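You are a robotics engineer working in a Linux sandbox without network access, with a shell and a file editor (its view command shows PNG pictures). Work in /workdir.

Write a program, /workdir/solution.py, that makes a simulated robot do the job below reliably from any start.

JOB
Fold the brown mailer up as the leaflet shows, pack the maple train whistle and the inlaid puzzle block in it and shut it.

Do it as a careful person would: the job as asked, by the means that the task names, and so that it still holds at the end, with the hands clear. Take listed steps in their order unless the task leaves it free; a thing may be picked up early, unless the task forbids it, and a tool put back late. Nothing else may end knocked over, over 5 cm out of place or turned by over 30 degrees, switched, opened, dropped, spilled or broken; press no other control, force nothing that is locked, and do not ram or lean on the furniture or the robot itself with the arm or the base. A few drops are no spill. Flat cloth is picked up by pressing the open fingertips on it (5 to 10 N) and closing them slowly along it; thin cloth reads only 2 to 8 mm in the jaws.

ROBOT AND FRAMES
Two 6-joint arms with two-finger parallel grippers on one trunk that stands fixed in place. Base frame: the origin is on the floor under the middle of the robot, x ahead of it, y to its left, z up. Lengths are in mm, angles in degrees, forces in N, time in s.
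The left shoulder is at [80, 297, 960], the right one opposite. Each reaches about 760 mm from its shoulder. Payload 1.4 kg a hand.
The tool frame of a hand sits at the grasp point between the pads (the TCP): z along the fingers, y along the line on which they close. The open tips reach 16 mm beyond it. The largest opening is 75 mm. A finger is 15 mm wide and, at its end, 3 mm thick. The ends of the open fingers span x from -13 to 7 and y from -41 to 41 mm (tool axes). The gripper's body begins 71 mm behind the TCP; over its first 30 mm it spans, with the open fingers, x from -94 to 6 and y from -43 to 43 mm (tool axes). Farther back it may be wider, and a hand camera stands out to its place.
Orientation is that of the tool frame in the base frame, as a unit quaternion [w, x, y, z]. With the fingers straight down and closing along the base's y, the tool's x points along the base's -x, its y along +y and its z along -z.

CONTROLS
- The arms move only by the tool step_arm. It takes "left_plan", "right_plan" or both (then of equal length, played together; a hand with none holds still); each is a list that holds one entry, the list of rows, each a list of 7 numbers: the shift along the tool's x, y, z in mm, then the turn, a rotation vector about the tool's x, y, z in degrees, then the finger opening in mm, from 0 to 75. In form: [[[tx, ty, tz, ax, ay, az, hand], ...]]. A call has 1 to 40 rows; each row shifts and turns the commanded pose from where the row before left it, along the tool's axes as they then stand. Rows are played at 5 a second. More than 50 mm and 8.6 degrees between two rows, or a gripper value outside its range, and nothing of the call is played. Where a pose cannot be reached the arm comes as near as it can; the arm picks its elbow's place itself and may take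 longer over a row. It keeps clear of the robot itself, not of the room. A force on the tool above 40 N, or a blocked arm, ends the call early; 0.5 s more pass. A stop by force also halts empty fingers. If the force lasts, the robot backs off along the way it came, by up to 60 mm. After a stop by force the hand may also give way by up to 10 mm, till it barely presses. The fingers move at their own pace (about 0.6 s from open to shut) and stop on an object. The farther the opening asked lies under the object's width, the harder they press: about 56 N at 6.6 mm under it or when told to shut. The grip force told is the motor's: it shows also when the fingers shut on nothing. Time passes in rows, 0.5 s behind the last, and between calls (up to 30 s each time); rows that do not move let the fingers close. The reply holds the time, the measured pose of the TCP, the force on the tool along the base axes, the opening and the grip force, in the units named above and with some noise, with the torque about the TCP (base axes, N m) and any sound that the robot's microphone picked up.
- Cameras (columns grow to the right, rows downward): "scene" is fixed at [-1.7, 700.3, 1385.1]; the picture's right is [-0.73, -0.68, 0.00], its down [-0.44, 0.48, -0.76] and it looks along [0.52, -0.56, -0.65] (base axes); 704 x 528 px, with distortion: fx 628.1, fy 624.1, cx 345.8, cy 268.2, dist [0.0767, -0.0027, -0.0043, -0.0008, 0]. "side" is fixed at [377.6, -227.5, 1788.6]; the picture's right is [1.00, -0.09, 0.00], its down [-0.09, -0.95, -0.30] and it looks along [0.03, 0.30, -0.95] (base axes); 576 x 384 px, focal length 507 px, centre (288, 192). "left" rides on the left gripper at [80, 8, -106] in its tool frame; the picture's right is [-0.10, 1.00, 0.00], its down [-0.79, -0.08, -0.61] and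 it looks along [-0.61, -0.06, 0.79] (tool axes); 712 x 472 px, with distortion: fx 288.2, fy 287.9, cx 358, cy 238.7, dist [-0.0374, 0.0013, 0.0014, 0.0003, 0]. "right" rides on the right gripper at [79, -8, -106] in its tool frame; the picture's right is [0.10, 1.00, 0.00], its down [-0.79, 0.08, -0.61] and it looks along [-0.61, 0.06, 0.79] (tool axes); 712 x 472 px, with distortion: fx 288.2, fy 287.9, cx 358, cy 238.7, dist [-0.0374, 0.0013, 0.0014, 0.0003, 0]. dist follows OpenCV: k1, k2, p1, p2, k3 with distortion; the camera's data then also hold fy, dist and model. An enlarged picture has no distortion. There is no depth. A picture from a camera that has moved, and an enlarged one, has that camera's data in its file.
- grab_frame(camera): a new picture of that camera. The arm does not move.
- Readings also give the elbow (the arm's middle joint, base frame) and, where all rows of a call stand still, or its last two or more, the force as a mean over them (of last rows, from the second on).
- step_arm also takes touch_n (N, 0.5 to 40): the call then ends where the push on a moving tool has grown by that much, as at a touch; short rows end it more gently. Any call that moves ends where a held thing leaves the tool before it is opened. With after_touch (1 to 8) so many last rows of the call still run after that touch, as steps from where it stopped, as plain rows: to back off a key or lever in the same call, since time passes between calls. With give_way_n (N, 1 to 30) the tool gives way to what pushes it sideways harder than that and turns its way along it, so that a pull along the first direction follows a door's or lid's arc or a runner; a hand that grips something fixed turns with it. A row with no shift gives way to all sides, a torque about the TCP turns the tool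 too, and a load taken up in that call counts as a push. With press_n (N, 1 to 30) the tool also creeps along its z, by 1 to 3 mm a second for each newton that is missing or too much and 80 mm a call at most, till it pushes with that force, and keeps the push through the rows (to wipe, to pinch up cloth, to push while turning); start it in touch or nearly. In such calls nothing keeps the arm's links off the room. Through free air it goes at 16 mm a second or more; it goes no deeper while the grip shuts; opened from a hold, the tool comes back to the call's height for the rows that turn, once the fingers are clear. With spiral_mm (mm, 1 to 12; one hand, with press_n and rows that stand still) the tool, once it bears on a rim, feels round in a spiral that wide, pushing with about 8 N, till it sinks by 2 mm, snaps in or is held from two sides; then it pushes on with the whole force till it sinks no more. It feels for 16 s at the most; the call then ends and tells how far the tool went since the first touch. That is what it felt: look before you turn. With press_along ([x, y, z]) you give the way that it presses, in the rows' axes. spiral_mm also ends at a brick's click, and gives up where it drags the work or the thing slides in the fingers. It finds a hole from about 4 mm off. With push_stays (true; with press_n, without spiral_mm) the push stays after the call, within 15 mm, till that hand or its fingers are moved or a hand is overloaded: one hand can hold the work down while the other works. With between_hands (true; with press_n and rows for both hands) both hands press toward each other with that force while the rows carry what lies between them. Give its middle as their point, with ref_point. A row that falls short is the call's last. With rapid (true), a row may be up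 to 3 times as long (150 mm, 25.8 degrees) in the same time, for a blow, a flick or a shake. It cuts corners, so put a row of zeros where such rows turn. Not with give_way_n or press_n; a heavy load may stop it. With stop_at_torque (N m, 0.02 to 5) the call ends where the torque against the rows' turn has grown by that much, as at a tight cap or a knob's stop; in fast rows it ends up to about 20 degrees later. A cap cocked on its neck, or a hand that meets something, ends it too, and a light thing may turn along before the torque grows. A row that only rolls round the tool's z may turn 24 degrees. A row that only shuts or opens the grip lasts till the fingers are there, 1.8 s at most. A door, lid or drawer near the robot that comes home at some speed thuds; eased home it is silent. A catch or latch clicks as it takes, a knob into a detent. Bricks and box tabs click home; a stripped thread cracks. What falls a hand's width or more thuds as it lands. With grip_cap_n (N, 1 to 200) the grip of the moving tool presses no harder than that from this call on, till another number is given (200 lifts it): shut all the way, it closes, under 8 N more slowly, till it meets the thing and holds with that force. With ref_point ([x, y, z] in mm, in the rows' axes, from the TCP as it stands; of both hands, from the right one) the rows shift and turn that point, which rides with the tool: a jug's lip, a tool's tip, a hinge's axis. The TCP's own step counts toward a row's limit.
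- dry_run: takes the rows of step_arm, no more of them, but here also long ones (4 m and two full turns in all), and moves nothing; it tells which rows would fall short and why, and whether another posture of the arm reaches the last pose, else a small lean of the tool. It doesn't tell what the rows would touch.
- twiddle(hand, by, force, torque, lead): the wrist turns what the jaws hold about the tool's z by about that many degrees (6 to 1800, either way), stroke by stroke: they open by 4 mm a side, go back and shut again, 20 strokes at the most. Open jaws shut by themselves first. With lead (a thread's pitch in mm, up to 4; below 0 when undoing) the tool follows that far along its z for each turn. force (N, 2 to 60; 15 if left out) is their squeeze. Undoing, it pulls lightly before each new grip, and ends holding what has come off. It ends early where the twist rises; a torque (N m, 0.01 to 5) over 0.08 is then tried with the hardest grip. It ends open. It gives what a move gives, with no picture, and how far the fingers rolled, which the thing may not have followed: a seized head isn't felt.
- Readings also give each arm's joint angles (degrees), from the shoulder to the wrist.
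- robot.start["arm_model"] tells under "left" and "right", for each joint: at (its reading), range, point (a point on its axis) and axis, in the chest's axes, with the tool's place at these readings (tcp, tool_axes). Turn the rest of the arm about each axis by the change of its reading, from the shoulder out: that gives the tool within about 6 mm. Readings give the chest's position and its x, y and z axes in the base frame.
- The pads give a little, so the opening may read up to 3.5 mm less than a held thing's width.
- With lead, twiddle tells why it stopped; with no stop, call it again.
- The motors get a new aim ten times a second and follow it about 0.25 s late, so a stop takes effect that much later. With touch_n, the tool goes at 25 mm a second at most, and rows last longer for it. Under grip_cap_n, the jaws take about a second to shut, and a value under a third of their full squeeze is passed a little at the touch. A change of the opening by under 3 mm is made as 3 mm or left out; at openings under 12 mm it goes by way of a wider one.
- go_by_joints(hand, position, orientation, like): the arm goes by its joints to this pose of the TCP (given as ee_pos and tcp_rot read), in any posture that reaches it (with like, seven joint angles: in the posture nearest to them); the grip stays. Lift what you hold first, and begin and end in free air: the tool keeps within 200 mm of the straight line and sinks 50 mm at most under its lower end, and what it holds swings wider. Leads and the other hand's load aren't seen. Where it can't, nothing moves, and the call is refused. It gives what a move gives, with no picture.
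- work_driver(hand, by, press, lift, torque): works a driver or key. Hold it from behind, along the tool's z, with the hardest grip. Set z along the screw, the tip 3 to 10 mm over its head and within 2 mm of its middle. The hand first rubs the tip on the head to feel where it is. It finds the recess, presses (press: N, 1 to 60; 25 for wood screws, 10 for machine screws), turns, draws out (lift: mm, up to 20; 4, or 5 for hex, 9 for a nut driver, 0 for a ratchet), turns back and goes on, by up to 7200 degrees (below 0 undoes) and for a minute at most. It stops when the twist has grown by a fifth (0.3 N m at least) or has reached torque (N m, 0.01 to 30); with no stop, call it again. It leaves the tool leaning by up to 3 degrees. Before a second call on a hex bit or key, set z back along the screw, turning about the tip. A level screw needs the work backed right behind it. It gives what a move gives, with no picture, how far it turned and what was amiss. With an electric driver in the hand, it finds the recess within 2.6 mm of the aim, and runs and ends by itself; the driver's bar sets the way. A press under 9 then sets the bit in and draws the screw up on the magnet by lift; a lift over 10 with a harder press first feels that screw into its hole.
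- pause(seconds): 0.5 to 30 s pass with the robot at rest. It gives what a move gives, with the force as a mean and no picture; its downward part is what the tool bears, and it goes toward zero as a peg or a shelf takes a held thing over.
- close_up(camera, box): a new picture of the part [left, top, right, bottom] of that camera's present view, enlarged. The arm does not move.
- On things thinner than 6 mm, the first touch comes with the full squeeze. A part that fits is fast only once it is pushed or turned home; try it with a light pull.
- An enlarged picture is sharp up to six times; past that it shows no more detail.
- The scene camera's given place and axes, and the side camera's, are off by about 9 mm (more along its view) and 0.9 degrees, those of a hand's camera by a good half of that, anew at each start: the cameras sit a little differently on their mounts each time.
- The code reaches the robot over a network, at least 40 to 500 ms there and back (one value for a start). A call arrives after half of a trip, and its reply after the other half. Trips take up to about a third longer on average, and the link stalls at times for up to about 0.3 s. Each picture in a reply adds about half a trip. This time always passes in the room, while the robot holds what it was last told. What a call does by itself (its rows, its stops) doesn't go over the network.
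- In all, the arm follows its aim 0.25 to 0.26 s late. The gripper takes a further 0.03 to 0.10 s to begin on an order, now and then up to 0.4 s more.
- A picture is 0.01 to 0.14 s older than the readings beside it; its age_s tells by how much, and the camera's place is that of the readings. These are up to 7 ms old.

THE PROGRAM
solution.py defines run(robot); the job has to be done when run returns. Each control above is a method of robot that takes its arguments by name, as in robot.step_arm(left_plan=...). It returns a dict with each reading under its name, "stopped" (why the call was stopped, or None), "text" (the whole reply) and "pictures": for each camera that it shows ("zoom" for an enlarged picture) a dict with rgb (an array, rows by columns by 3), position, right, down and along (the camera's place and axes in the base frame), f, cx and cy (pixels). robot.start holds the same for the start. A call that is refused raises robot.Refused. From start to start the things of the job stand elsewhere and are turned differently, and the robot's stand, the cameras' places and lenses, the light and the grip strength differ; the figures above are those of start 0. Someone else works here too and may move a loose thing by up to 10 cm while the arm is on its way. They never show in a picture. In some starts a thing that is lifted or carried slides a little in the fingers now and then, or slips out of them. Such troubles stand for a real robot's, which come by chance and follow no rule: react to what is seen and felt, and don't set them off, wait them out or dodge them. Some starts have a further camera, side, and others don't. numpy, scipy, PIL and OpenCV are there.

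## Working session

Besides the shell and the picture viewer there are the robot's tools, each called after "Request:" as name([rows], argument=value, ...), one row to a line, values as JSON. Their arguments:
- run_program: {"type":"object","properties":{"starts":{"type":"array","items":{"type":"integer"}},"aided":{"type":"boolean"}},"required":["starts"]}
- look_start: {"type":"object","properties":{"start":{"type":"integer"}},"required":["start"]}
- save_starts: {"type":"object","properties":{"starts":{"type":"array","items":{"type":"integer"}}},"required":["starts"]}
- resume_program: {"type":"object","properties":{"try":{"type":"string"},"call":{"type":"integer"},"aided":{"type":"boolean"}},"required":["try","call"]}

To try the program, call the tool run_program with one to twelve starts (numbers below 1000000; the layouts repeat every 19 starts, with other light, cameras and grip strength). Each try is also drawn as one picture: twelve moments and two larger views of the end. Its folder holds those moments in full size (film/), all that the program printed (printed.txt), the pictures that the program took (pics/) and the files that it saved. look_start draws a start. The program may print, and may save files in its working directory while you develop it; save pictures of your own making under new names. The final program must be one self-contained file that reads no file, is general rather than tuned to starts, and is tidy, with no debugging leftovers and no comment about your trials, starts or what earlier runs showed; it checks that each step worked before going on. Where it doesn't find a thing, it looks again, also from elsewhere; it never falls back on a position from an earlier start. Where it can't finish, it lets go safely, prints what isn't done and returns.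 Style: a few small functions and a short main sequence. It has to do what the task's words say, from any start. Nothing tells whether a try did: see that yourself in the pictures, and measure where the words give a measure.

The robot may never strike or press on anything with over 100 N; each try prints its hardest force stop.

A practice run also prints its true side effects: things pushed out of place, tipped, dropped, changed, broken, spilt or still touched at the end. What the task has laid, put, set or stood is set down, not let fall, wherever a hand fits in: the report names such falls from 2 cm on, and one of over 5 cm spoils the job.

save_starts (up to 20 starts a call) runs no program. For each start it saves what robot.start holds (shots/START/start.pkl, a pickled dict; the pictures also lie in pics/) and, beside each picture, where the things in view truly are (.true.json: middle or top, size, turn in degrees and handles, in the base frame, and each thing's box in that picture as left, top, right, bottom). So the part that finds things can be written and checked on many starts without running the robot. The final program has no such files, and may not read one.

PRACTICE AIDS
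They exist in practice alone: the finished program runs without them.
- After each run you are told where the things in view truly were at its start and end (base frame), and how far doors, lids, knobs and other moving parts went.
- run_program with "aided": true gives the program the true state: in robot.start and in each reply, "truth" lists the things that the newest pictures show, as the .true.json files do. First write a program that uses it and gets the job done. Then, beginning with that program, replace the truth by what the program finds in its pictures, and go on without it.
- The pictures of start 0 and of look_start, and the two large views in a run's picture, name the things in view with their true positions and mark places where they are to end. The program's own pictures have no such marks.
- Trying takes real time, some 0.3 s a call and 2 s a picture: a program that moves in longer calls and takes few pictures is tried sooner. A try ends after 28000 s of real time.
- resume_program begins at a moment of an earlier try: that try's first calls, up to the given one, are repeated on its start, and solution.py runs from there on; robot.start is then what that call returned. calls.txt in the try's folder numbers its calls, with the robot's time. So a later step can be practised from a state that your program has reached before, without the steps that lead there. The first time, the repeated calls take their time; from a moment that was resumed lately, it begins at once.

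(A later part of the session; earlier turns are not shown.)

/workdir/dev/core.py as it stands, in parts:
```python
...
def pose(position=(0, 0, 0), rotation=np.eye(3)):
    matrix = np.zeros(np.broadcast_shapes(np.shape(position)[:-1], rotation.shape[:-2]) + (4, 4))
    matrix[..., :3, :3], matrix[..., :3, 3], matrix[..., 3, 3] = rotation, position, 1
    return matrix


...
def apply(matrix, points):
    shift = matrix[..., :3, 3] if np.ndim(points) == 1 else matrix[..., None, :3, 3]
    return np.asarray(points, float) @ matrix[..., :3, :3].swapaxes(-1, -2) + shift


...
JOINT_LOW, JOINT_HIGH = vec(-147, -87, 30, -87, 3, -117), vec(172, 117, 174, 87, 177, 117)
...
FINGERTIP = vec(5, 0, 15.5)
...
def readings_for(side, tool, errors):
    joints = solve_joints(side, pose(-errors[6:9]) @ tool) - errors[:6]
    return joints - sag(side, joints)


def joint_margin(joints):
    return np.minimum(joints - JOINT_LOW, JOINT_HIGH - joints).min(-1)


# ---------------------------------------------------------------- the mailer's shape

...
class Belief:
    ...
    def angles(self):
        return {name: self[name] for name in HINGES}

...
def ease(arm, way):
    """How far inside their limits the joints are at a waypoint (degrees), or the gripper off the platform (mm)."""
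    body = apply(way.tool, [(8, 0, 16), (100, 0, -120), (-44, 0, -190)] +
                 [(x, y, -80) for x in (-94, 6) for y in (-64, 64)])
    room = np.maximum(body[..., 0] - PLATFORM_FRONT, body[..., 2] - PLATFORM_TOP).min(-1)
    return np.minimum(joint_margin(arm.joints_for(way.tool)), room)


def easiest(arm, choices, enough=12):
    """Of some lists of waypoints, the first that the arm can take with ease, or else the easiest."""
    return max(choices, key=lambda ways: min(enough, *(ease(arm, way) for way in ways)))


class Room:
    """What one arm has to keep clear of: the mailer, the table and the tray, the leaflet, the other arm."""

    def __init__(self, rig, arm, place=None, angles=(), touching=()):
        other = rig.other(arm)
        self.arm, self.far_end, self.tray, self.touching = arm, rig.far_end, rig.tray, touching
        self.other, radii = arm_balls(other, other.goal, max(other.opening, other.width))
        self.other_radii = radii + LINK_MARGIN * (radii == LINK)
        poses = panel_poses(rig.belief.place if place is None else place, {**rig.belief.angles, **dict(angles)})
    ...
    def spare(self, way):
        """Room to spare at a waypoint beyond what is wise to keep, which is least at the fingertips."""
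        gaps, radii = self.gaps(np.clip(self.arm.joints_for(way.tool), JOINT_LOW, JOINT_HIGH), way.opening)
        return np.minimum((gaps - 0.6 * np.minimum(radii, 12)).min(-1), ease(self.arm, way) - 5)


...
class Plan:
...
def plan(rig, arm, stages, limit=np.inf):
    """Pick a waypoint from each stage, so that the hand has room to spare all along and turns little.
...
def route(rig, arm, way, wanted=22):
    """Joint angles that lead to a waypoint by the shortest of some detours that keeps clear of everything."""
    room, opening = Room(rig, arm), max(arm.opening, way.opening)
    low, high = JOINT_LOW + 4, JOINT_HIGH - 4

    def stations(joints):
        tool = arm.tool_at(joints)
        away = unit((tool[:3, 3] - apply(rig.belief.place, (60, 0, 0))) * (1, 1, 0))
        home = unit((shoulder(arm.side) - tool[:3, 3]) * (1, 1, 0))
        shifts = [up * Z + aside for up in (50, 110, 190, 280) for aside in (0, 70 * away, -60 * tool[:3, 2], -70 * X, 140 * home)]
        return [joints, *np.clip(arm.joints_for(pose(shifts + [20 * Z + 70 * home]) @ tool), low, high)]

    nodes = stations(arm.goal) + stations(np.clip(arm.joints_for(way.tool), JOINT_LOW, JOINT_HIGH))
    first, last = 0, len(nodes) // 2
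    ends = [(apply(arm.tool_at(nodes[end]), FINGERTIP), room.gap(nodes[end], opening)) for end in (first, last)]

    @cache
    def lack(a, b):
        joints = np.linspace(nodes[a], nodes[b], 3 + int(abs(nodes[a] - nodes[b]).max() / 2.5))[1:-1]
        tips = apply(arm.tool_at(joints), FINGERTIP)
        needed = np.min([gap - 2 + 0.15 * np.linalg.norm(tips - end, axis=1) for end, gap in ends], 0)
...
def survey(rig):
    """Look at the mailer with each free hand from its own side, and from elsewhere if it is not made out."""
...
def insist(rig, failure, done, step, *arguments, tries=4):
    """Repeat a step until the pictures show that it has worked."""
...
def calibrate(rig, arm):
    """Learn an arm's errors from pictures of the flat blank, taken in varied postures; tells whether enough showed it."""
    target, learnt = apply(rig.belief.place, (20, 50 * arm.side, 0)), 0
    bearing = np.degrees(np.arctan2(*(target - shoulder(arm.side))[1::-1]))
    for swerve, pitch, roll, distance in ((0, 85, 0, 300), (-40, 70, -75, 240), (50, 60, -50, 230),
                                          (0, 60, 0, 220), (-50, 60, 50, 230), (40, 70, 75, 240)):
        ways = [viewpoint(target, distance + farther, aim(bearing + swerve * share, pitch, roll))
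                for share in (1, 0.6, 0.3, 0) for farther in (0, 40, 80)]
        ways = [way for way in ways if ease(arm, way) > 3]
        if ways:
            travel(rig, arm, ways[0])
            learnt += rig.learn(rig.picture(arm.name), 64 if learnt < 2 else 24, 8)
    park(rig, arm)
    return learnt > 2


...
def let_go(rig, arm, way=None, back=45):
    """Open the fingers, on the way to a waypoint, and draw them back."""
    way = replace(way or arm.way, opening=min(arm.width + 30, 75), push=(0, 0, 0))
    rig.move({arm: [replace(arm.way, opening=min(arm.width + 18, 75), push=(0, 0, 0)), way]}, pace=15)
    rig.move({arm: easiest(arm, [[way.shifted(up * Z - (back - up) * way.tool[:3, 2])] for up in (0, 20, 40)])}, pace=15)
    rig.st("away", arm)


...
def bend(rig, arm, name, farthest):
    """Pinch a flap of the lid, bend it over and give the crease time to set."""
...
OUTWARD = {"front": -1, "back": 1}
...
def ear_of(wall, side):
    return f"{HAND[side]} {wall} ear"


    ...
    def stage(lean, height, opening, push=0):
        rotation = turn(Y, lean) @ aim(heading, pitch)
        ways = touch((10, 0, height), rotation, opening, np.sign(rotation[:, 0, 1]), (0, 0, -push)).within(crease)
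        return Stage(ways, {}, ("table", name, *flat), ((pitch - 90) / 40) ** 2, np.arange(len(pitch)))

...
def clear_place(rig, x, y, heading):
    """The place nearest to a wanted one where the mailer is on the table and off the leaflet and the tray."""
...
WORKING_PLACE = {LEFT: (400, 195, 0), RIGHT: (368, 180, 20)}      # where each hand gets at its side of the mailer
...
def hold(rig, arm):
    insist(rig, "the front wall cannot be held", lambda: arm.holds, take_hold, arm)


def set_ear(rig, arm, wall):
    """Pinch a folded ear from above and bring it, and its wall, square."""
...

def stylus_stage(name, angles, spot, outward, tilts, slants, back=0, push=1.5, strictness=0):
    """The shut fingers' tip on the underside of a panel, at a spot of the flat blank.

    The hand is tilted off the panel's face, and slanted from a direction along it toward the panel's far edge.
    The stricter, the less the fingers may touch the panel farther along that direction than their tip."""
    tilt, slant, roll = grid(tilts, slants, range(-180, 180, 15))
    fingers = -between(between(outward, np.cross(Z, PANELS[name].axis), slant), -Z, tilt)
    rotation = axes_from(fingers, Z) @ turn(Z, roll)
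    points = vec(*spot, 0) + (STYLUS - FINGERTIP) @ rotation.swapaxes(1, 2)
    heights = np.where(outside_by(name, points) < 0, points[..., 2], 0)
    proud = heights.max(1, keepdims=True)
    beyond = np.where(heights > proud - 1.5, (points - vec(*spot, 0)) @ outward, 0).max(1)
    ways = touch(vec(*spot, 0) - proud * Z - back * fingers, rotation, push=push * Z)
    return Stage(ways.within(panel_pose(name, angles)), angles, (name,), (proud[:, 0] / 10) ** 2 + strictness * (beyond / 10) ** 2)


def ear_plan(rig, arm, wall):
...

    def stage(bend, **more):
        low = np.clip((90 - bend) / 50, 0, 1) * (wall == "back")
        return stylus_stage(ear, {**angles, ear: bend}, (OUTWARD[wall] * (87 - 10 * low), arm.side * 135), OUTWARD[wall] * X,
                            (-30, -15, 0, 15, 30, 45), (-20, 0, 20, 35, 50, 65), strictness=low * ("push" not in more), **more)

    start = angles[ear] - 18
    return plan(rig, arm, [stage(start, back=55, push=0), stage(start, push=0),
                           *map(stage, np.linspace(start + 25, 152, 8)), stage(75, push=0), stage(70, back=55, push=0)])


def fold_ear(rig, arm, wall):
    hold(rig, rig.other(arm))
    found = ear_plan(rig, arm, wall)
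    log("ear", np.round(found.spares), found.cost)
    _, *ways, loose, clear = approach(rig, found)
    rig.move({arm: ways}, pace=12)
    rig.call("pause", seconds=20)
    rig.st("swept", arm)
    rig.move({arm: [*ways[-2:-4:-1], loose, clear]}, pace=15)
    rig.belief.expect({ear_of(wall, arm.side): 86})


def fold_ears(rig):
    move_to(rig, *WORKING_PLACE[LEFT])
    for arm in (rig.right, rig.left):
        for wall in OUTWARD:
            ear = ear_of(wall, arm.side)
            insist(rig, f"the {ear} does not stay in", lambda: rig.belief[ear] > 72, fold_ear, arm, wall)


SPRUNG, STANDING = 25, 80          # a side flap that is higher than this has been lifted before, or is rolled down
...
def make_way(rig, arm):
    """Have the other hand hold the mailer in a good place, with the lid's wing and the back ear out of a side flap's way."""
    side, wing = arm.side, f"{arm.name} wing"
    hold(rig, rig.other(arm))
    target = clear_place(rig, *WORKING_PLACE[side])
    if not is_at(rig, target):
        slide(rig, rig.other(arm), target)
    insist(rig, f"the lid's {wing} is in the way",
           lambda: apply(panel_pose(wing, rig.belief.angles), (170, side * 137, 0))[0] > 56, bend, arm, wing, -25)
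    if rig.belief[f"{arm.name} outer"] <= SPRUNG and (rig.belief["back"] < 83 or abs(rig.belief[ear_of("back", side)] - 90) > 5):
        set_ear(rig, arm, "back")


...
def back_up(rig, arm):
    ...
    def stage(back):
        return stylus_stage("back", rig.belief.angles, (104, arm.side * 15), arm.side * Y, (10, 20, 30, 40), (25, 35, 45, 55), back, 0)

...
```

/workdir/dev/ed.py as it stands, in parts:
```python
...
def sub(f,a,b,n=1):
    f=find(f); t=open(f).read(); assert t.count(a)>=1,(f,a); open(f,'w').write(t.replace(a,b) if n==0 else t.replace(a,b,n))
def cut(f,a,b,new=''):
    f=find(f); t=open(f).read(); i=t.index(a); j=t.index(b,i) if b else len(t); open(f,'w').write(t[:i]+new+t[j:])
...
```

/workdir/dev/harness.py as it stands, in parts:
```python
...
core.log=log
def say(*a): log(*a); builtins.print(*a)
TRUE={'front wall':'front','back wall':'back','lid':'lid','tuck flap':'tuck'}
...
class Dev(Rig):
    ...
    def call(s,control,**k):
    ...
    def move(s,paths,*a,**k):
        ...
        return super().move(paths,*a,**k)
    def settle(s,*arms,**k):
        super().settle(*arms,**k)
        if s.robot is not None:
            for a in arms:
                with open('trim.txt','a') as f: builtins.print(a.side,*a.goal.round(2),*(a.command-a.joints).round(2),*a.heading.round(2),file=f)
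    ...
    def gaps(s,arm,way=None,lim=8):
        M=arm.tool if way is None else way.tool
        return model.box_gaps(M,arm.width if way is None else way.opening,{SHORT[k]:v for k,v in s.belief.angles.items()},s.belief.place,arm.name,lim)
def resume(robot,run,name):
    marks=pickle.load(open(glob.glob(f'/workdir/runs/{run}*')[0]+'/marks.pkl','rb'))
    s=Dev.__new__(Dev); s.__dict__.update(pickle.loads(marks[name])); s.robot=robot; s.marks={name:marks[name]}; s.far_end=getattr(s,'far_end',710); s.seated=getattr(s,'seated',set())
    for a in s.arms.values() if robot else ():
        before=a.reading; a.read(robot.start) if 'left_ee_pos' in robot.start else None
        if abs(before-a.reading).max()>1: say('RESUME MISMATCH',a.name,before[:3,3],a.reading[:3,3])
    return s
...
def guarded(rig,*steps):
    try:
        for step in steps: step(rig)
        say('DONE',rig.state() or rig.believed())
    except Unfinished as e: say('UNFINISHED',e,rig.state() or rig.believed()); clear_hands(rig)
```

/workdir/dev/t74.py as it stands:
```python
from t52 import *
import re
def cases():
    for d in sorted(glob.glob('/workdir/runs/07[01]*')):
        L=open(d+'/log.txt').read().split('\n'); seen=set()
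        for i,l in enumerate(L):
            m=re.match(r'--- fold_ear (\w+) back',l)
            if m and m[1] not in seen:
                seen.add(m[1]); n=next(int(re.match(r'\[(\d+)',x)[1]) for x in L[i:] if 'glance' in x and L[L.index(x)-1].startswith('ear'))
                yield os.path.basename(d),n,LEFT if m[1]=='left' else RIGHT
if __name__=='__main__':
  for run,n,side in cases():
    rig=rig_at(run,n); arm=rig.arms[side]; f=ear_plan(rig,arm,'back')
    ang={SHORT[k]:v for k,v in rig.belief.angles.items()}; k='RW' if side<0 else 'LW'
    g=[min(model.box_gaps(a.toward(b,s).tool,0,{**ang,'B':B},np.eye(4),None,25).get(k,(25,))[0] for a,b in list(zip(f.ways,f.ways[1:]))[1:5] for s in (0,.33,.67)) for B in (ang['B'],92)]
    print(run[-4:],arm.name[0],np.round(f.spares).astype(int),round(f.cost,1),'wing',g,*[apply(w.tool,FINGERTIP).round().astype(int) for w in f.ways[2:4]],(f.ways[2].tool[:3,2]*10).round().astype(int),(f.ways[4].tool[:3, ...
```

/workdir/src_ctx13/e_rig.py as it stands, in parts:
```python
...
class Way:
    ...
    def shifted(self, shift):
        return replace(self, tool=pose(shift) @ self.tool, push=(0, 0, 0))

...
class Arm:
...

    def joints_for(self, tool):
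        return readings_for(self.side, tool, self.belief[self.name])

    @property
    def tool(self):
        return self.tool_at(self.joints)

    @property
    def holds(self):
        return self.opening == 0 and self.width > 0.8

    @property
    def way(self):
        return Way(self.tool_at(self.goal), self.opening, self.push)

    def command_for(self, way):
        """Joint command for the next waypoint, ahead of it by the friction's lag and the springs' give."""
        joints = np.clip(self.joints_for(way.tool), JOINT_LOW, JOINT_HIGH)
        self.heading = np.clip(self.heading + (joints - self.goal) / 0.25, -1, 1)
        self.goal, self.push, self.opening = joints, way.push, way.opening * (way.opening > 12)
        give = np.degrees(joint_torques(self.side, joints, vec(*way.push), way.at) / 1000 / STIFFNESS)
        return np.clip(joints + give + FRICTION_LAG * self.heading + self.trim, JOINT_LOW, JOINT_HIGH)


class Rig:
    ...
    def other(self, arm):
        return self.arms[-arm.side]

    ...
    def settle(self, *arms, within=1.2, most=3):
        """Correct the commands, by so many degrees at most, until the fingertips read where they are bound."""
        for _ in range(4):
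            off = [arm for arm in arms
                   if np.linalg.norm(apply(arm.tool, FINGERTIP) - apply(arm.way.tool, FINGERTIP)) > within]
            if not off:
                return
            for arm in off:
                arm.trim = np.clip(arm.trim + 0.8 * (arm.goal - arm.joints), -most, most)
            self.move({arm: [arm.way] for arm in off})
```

```bash
cd /workdir/dev; grep -n "JOINT_LOW\|JOINT_HIGH\|joint_margin" ../src/*.py | cut -c1-170; python3 - <<'EOF'
from ed import *
sub('b','''

def joint_margin(joints):
    return np.minimum(joints - JOINT_LOW, JOINT_HIGH - joints).min(-1)
''','')
sub('dev/harness.py',"def say(","def joint_margin(joints): return np.minimum(joints - JOINT_LOW, JOINT_HIGH - joints).min(-1)\ndef say(")
sub('e','''    def joints_for(self, tool):
        return readings_for(self.side, tool, self.belief[self.name])
''','''    def joints_for(self, tool):
        return readings_for(self.side, tool, self.belief[self.name])

    def limits(self, margin=0):
        """The readings between which the joints are free; a joint whose reading is off meets a stop that much sooner."""
        offsets = self.belief[self.name][:6]
        return JOINT_LOW - np.minimum(offsets, 0) + margin, JOINT_HIGH - np.maximum(offsets, 0) - margin

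    def nearest_to(self, tool, margin=0):
        return np.clip(self.joints_for(tool), *self.limits(margin))
''')
sub('e',"joints = np.clip(self.joints_for(way.tool), JOINT_LOW, JOINT_HIGH)","joints = self.nearest_to(way.tool)")
sub('f','''    return np.minimum(joint_margin(arm.joints_for(way.tool)), room)''','''    joints, (low, high) = arm.joints_for(way.tool), arm.limits()
    return np.minimum(np.minimum(joints - low, high - joints).min(-1), room)''')
sub('f',"self.gaps(np.clip(self.arm.joints_for(way.tool), JOINT_LOW, JOINT_HIGH), way.opening)","self.gaps(self.arm.nearest_to(way.tool), way.opening)")
sub('f',"    low, high = JOINT_LOW + 4, JOINT_HIGH - 4\n","")
sub('f',"*np.clip(arm.joints_for(pose(shifts + [20 * Z + 70 * home]) @ tool), low, high)]","*arm.nearest_to(pose(shifts + [20 * Z + 70 * home]) @ tool, 4)]")
sub('f',"stations(np.clip(arm.joints_for(way.tool), JOINT_LOW, JOINT_HIGH))","stations(arm.nearest_to(way.tool))")
cut('e','    def settle','        if not off','''    def settle(self, *arms, within=1.2):
        """Correct the commands until the fingertips read where they are bound; the joints stick, so it grows less strict."""
        for allowed in within + 0.6 * np.arange(5):
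            off = [arm for arm in arms
                   if np.linalg.norm(apply(arm.tool, FINGERTIP) - apply(arm.way.tool, FINGERTIP)) > allowed]
    ''')
sub('e',"-most, most)","-3, 3)")
sub('f','''    rig.move({arm: easiest(arm, [[way.shifted(up * Z - (back - up) * way.tool[:3, 2])] for up in (0, 20, 40)])}, pace=15)
''','''    ways = [way.shifted(up * Z - (back - less) * way.tool[:3, 2]) for up, less in ((0, 0), (20, 0), (20, 20), (40, 40))]
    rig.move({arm: [max(ways, key=lambda each: min(ease(arm, each), 4))]}, pace=15)
''')
cut('f','def easiest','class Room')
sub('f',"if ease(arm, way) > 3]","if ease(arm, way) > 8]")
sub('h','''    def stage(bend, **more):
        low = np.clip((90 - bend) / 50, 0, 1) * (wall == "back")
        return stylus_stage(ear, {**angles, ear: bend}, (OUTWARD[wall] * (87 - 10 * low), arm.side * 135), OUTWARD[wall] * X,
                            (-30, -15, 0, 15, 30, 45), (-20, 0, 20, 35, 50, 65), strictness=low * ("push" not in more), **more)

    start = angles[ear] - 18
    return plan(rig, arm, [stage(start, back=55, push=0), stage(start, push=0),
                           *map(stage, np.linspace(start + 25, 152, 8)), stage(75, push=0), stage(70, back=55, push=0)])
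''','''    def stage(bend, push=2, back=0):
        low = np.clip((90 - bend) / 50, 0, 1) * (wall == "back" and push > 0)
        return stylus_stage(ear, {**angles, ear: bend}, (OUTWARD[wall] * (87 - 10 * low), arm.side * 135), OUTWARD[wall] * X,
                            (-30, -15, 0, 15, 30, 45), (-20, 0, 20, 35, 50, 65), back, push, low)

    start = angles[ear] - 18
    return plan(rig, arm, [stage(start, 0, 55), stage(start, 0), *map(stage, np.linspace(start + 20, 150, 8)),
                           stage(75, 0), stage(70, 0, 55)])
''')
sub('h',"back=0, push=1.5, strictness=0)","back, push=0, strictness=0)")
sub('j',"(25, 35, 45, 55), back, 0)","(25, 35, 45, 55), back)")
sub('h','''def fold_ear(rig, arm, wall):
    hold(rig, rig.other(arm))
''','''def clear_wing(rig, arm):
    """Bend the lid's wing back if it stands out over the mailer's side."""
    wing = f"{arm.name} wing"
    insist(rig, f"the lid's {wing} is in the way", lambda: rig.belief[wing] < 8 + 2 * max(88 - rig.belief["back"], 0),
           bend, arm, wing, -25)


def fold_ear(rig, arm, wall):
    hold(rig, rig.other(arm))
    clear_wing(rig, arm)
''')
sub('h','''    rig.move({arm: ways}, pace=12)
    rig.call("pause", seconds=20)''','''    rig.move({arm: ways}, pace=10)
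    rig.call("pause", seconds=20)''')
sub('h','''    side, wing = arm.side, f"{arm.name} wing"
    hold(rig, rig.other(arm))
    target = clear_place(rig, *WORKING_PLACE[side])''','''    hold(rig, rig.other(arm))
    target = clear_place(rig, *WORKING_PLACE[arm.side])''')
cut('h','''    insist(rig, f"the lid's {wing} is in the way",\n           lambda: apply''','        set_ear(rig, arm, "back")','''    clear_wing(rig, arm)
    askew = rig.belief["back"] < 83 or abs(rig.belief[ear_of("back", arm.side)] - 90) > 5
    if askew and rig.belief[f"{arm.name} outer"] <= SPRUNG:
''')
EOF
python3 build.py; grep -n "def settle" -A12 ../src/e_rig.py; grep -n easiest ../src/*.py; grep -h "seen" ../runs/07[01]*/log.txt ../runs/068*/log.txt | grep -v "tuck=\|Rf=.*Lf" | grep " B=" | grep -o "B=[0-9]*.* [LR]W=[0-9]*" | sed 's/ .* / /' | sort | uniq -c | sort -k1 -n -r | head -20; python3 t74.py | cut -c1-100 | awk 'NR%2'
```

```text
../src/b_arm.py:7:JOINT_LOW, JOINT_HIGH = vec(-147, -87, 30, -87, 3, -117), vec(172, 117, 174, 87, 177, 117)
../src/b_arm.py:74:def joint_margin(joints):
../src/b_arm.py:75:    return np.minimum(joints - JOINT_LOW, JOINT_HIGH - joints).min(-1)
../src/e_rig.py:75:        joints = np.clip(self.joints_for(way.tool), JOINT_LOW, JOINT_HIGH)
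../src/e_rig.py:79:        return np.clip(joints + give + FRICTION_LAG * self.heading + self.trim, JOINT_LOW, JOINT_HIGH)
../src/f_moves.py:40:    return np.minimum(joint_margin(arm.joints_for(way.tool)), room)
../src/f_moves.py:82:        gaps, radii = self.gaps(np.clip(self.arm.joints_for(way.tool), JOINT_LOW, JOINT_HIGH), way.opening)
../src/f_moves.py:134:    low, high = JOINT_LOW + 4, JOINT_HIGH - 4
../src/f_moves.py:143:    nodes = stations(arm.goal) + stations(np.clip(arm.joints_for(way.tool), JOINT_LOW, JOINT_HIGH))
2000 lines
208:    def settle(self, *arms, within=1.2):
209-        """Correct the commands until the fingertips read where they are bound; the joints stick, so it grows less strict."""
210-        for allowed in within + 0.6 * np.arange(5):
211-            off = [arm for arm in arms
212-                   if np.linalg.norm(apply(arm.tool, FINGERTIP) - apply(arm.way.tool, FINGERTIP)) > allowed]
213-            if not off:
214-                return
215-            for arm in off:
216-                arm.trim = np.clip(arm.trim + 0.8 * (arm.goal - arm.joints), -3, 3)
217-            self.move({arm: [arm.way] for arm in off})
      2 B=84 RW=66
      1 B=84 RW=76
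      1 B=83 RW=32
      1 B=78 LW=
      1 B=71 LW=
1901 r [ 7  2  9 14 16 19 27 17  9  5 14 19] 11.8 wing [25, 25] [  80 -132   16] [  61 -135   20] [ 
1902 r [14  8  9 10  9  8 27 17  9  7 22 26] 10.0 wing [25, 25] [  80 -132   16] [  59 -135   20] [ 
1903 r [21  9 -1 13 10 16 22 14  7  6 15 20] 12.5 wing [15.5, 6.3] [  80 -132   16] [  60 -135   20]
1906 r [19 10  2 11 15 19 19 16  9  7 18 23] 9.5 wing [25, 25] [  79 -133   16] [  59 -135   20] [ 0
1907 r [13  3 11  5 14 18 18 12  5  4 13 19] 17.4 wing [11.8, -0.5] [  88 -130   15] [  60 -135   20
1908 r [11  1  9 10  9 12 27 17  8  0  9 14] 11.2 wing [25, 25] [  80 -133   15] [  60 -135   20] [ 
1910 r [11  0  9  8 16 22 27 17  9  7 17 22] 15.9 wing [22.1, 25] [  84 -131   16] [  61 -136   19] 
1913 r [23  7  2  9 14 18 19 12  5  5 14 19] 15.1 wing [21.3, -1.2] [  83 -132   15] [  60 -135   20
1916 r [ 7  4 10 14 14 10 22 14  9  6 17 23] 10.0 wing [25, 25] [  79 -133   16] [  59 -135   20] [ 
1917 r [14  3 10  2  4  7 20 16  7  5 17 22] 20.9 wing [11.7, -0.9] [  87 -131   14] [  64 -136   19
1918 r [14  4 12 10 14 18 18 13  7  5 15 20] 16.9 wing [12.4, -1.3] [  88 -130   15] [  60 -135   20
1919 r [18  7 13  2  8 20 23 15  6  8 24 28] 13.1 wing [13.1, 25] [  82 -132   16] [  60 -136   20] 
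1924 r [27 19  8 13 12  9 21 17  7  6 15 20] 9.9 wing [25, 25] [  81 -132   15] [  60 -135   20] [ 0
1931 l [ 2  5  8 13 19 21 26 19 11  9 30 43] 12.4 wing [12.2, 25] [ 78 134  14] [ 58 135  21] [ 0 -8
```

```bash
cd /workdir; cat > solution.py <<'EOF'
import sys; sys.path.insert(0,'/workdir/dev')
from plan import *
def go(rig):
    bend(rig,rig.right,'right wing',110); survey(rig)
    fold_ears(rig)
def run(robot):
    guarded(resume(robot,'073_start1924','front ear'),go)
EOF
```

```text
(no output)
```

Request:
resume_program(try="073_start1924", call=251, aided=true)

```text
start 1924: the program ran to its end; ended at 1265 s after 79 calls; force stops 1, the hardest at 40 N; side effects: none; picture: runs/074_start1924/film.png
truly, at the start (base frame, mm): brown mailer middle [389.0, 175.0, 741.0], turned -127.0 degrees; maple train whistle middle [487.0, -255.0, 752.0], turned -12.0 degrees; brown mailer inside top [392.0, 173.0, 743.0], turned -127.0 degrees; inlaid puzzle block middle [510.0, -171.0, 752.0], turned -19.0 degrees; brown mailer right outer wall middle [312.0, 73.0, 741.0], turned to -0.0 degrees (shut 90.0, open 0.0); brown mailer right front ear middle [246.0, 131.0, 741.0], turned to -0.0 degrees (shut 90.0, open 0.0); brown mailer right wall top middle [292.0, 47.0, 741.0], turned to 0.0 degrees (shut 90.0, open 0.0); brown mailer front wall middle [319.0, 228.0, 741.0], turned to 0.0 degrees (shut 90.0, open 0.0); brown mailer right inner wall middle [272.0, 21.0, 741.0], turned to 0.0 degrees (shut 90.0, open 0.0); brown mailer right back ear middle [385.0, 26.0, 741.0], turned to 0.0 degrees (shut 90.0, open 0.0); brown mailer back wall middle [460.0, 122.0, 741.0], turned to -0.0 degrees (shut 90.0, open 0.0); brown mailer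 right lid wing middle [464.0, -18.0, 741.0], turned to 0.0 degrees (shut 90.0, open 0.0); brown mailer left front ear middle [392.0, 324.0, 741.0], turned to -0.0 degrees (shut 90.0, open 0.0); brown mailer left outer wall middle [466.0, 277.0, 741.0], turned to -0.0 degrees (shut 90.0, open 0.0); brown mailer lid middle [529.0, 69.0, 741.0], turned to -0.0 degrees (shut 90.0, open 0.0); brown mailer left back ear middle [532.0, 219.0, 741.0], turned to 0.0 degrees (shut 90.0, open 0.0)
truly, at the end (base frame, mm): brown mailer middle [412.0, 190.0, 741.0], turned -91.0 degrees; maple train whistle middle [487.0, -255.0, 752.0], turned -12.0 degrees; brown mailer inside top [416.0, 190.0, 743.0], turned -91.0 degrees; inlaid puzzle block middle [509.0, -171.0, 752.0], turned -19.0 degrees; brown mailer left front ear middle [351.0, 313.0, 769.0], turned to -2.0 degrees (shut 90.0, open 0.0); brown mailer left inner wall middle [416.0, 383.0, 743.0], turned to 0.6 degrees (shut 90.0, open 0.0); brown mailer left wall top middle [415.0, 351.0, 742.0], turned to 0.7 degrees (shut 90.0, open 0.0); brown mailer left outer wall middle [415.0, 318.0, 742.0], turned to 0.6 degrees (shut 90.0, open 0.0); brown mailer front wall middle [349.0, 191.0, 770.0], turned to 82.3 degrees (shut 90.0, open 0.0); brown mailer left back ear middle [482.0, 310.0, 769.0], turned to -3.4 degrees (shut 90.0, open 0.0); brown mailer left lid wing middle [528.0, 297.0, 841.0], turned to 0.1 degrees (shut 90.0, open 0.0); order tray middle [498.0, -212.0, 746.0], turned -15.0 degrees; brown mailer lid middle [525.0, 188.0, 840.0], turned to -31.7 degrees (shut 90.0, open 0.0); brown mailer back wall middle [478.0, 189.0, 770.0], turned to 76.9 degrees (shut 90.0, open 0.0); brown mailer right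 front ear middle [374.0, 98.0, 773.0], turned to 93.3 degrees (shut 90.0, open 0.0)
truly, parts that move: brown mailer right outer wall turns from 90 (shut) to 0 (open) degrees: -0 at the start, -0 to 0.6 on the way, 0.2 at the end; brown mailer right front ear turns from 90 (shut) to 0 (open) degrees: -0 at the start, -1.2 to 155.4 on the way, 93.3 at the end; brown mailer right wall top turns from 90 (shut) to 0 (open) degrees: 0 at the start, 0 to 0.1 on the way, -0 at the end; brown mailer front wall turns from 90 (shut) to 0 (open) degrees: 0 at the start, 0 to 92.4 on the way, 82.3 at the end; brown mailer right inner wall turns from 90 (shut) to 0 (open) degrees: 0 at the start, 0 to 0.1 on the way, -0 at the end; brown mailer right back ear turns from 90 (shut) to 0 (open) degrees: 0 at the start, -16 to 0 on the way, -11.1 at the end; brown mailer back wall turns from 90 (shut) to 0 (open) degrees: -0 at the start, -0 to 143.5 on the way, 76.9 at the end; brown mailer right lid wing turns from 90 (shut) to 0 (open) degrees: 0 at the start, -27.3 to 111.6 on the way, 50.6 at the end
UNFINISHED the right back ear does not stay in F=85 B=77 lid=-32 Lb=-3 Rf=93 Rb=-11 RW=51 | [412. 190.  -1.] z742 t1
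```

```bash
cd /workdir/runs/074*; cut -c1-170 log.txt | grep -v glance
```

```text
pinch right [ 28.  23.  17.  17.  17.  17.  17.  17. -21.] 1187.7
[257] shut r[  78.2 -111.7  127.2] F[ 0 -1  1] w2/55 F=87 B=80 Lb=-3 Rf=94 Rb=-13 | [410. 193.   1.] z741 t0
!! reach 258 (-16, 5, 'right', [60.0, 75.0, 14.0, 72.0, 143.0, 69.0])
[258] bend r[ 58.8 -71.4 134. ] F[-1  2 13] w2/55 l[-61.2  53.7  33.2] F[-1  1  3] w2/55 F=87 B=72 lid=18 Lb=-3 Rf=94 Rb=-13 RW=112 | [410. 193.   1.] z741 t0
[262] away r[  23.4 -103.3  156.6] F[2 3 0] w32/0 F=86 B=76 lid=6 Lb=-3 Rf=94 Rb=-13 RW=66 | [411. 193.   1.] z741 t0
[267] t=1007 seen 0.80 F=88 B=77 lid=4 Lf=-4 Lb=-6 Rf=95 Rb=-14 RW=65 | [409. 195.   0.] 
--- fold_ear right back
--- bend right right wing -25
pinch right [ 54.  23.  17.  17.  17.  17.  17.  15. -21.] 1186.5
[274] shut r[ 61.1 -98.9 127.6] F[-1 -1  1] w2/55 F=86 B=76 lid=6 Lb=-3 Rf=94 Rb=-13 RW=65 | [411. 193.   1.] z741 t0
!! reach 275 (-16, 5, 'right', [29.0, 79.0, 14.0, 84.0, 26.0, -87.0])
[275] bend r[ 66.2 -99.4 141.2] F[-11   2  19] w3/55 l[-63.7  51.2  33.6] F[ 0 -1  5] w3/55 F=86 B=144 lid=-73 Lb=-12 Rf=94 Rb=-16 RW=-27 | [406. 184.  -3.] z742 t0
   >> 276 stopped (right hand): the force on the tool passed its limit at 40 N (the readings are from after the stop); the commanded pose is now the measured one
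[279] away r[ 116.6 -142.2  214.6] F[ 2  2 -1] w32/0 F=82 B=71 lid=-28 Lb=-4 Rf=94 Rb=-13 RW=6 | [419. 189.  -1.] z745 t2
[284] t=1064 seen 0.76 F=88 B=47 lid=4 tuck=-17 Lf=-4 Lb=-5 LW=9 Rf=95 Rb=-14 RW=10 | [410. 193.  -2.] ?B=47/71 ?lid=4/-28 ?tuck=-17/0 ?LW=9/0
ear [-21. -25.  -7.   4.  13.  24.  26.  12.   4.  -3.  13.  16.] 5320.580689831966
   >> 285 right hand out of reach, approached as far as the arm can: row 25 (row 25: joint 6 at its end (1 is at the shoulder); short by 19.0 mm and 3.0 degrees)
   >> 287 right hand out of reach, approached as far as the arm can: row 1 (row 1: joint 6 at its end (1 is at the shoulder); short by 17.0 mm and 5.0 degrees)
resync right [-0.2  1.2 -0.8  1.2 -0.4 -0.4]
REFUSED 289 row 4 steps farther than a row can; nothing moved
resync right [ 0.2 -0.4  0.6 -0.4  0.2  0. ]
[295] t=1106 seen 0.63 F=86 B=48 lid=4 tuck=-17 Lf=-4 LW=9 Rf=95 Rb=-15 RW=10 | [410. 191.  -2.] ?B=48/71 ?lid=4/-28 ?tuck=-17/0 ?LW=9/0
--- fold_ear right back
ear [-19. -24.  -7.   6.  15.  25.  29.  17.  17.  -0.   7.  12.] 3438.063362390503
[302] t=1138 seen 0.63 F=86 B=49 lid=4 tuck=-17 Lf=-4 LW=9 Rf=96 Rb=-15 RW=9 | [409. 190.  -2.] ?B=49/71 ?lid=4/-28 ?tuck=-17/0 ?LW=9/0
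--- fold_ear right back
ear [-18. -24.  -7.   6.  15.  25.  29.  17.  17.   3.   7.  12.] 3486.0703833146267
!! reach 305 (-12, 0, 'right', [20.0, 89.0, 21.0, 71.0, 40.0, 129.0])
!! reach 311 (-16, 0, 'right', [23.0, 100.0, 14.0, 30.0, 18.0, 14.0])
[313] swept r[ 96.7 -79.2  85.9] F[-3 -6  0] w0/0 F=85 B=68 lid=-32 Lb=-4 Rf=93 Rb=-12 RW=97 | [415. 196.   1.] z742 t0
[319] t=1219 seen 0.63 F=87 B=52 lid=4 tuck=-19 Lf=-4 LW=11 Rf=95 Rb=8 RW=51 | [411. 195.  -1.] ?B=52/77 ?lid=4/-32 ?tuck=-19/0 ?LW=11/0 ?Rb=8/-11
--- fold_ear right back
ear [15.  1. 12. 20. 23. 17. 13. 16. 13.  5. 22. 26.] 12.937832480659191
[326] t=1251 seen 0.67 F=87 B=52 tuck=-20 Lf=-4 LW=11 Rf=95 Rb=8 RW=50 | [410. 194.  -2.] ?B=52/77 ?lid=3/-32 ?tuck=-20/0 ?LW=11/0 ?Rb=8/-11
UNFINISHED the right back ear does not stay in F=85 B=77 lid=-32 Lb=-3 Rf=93 Rb=-11 RW=51 | [412. 190.  -1.] z742 t1
[328] away l[-64.2  98.5 110.7] F[ 0 -1 -1] w32/0 F=82 B=77 lid=-32 Lb=-3 Rf=93 Rb=-11 RW=51 | [412. 190.  -1.] z741 t0
```

```bash
cd /workdir; ls; wc -l src/*.py; cat solution.py; ls tries 2>/dev/null | tail -20
```

```text
dev
my
pics
runs
shots
solution.py
src
src_ctx10
src_ctx11
src_ctx12
src_ctx13
src_ctx6
src_ctx7
src_ctx8
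src_ctx9
start0
  106 src/a_geometry.py
   71 src/b_arm.py
  130 src/c_mailer.py
  383 src/d_vision.py
  217 src/e_rig.py
  375 src/f_moves.py
  160 src/g_walls.py
  259 src/h_sides.py
   97 src/i_pack.py
  155 src/j_lid.py
   27 src/m_main.py
 1980 total
import sys; sys.path.insert(0,'/workdir/dev')
from plan import *
def go(rig):
    bend(rig,rig.right,'right wing',110); survey(rig)
    fold_ears(rig)
def run(robot):
    guarded(resume(robot,'073_start1924','front ear'),go)
```

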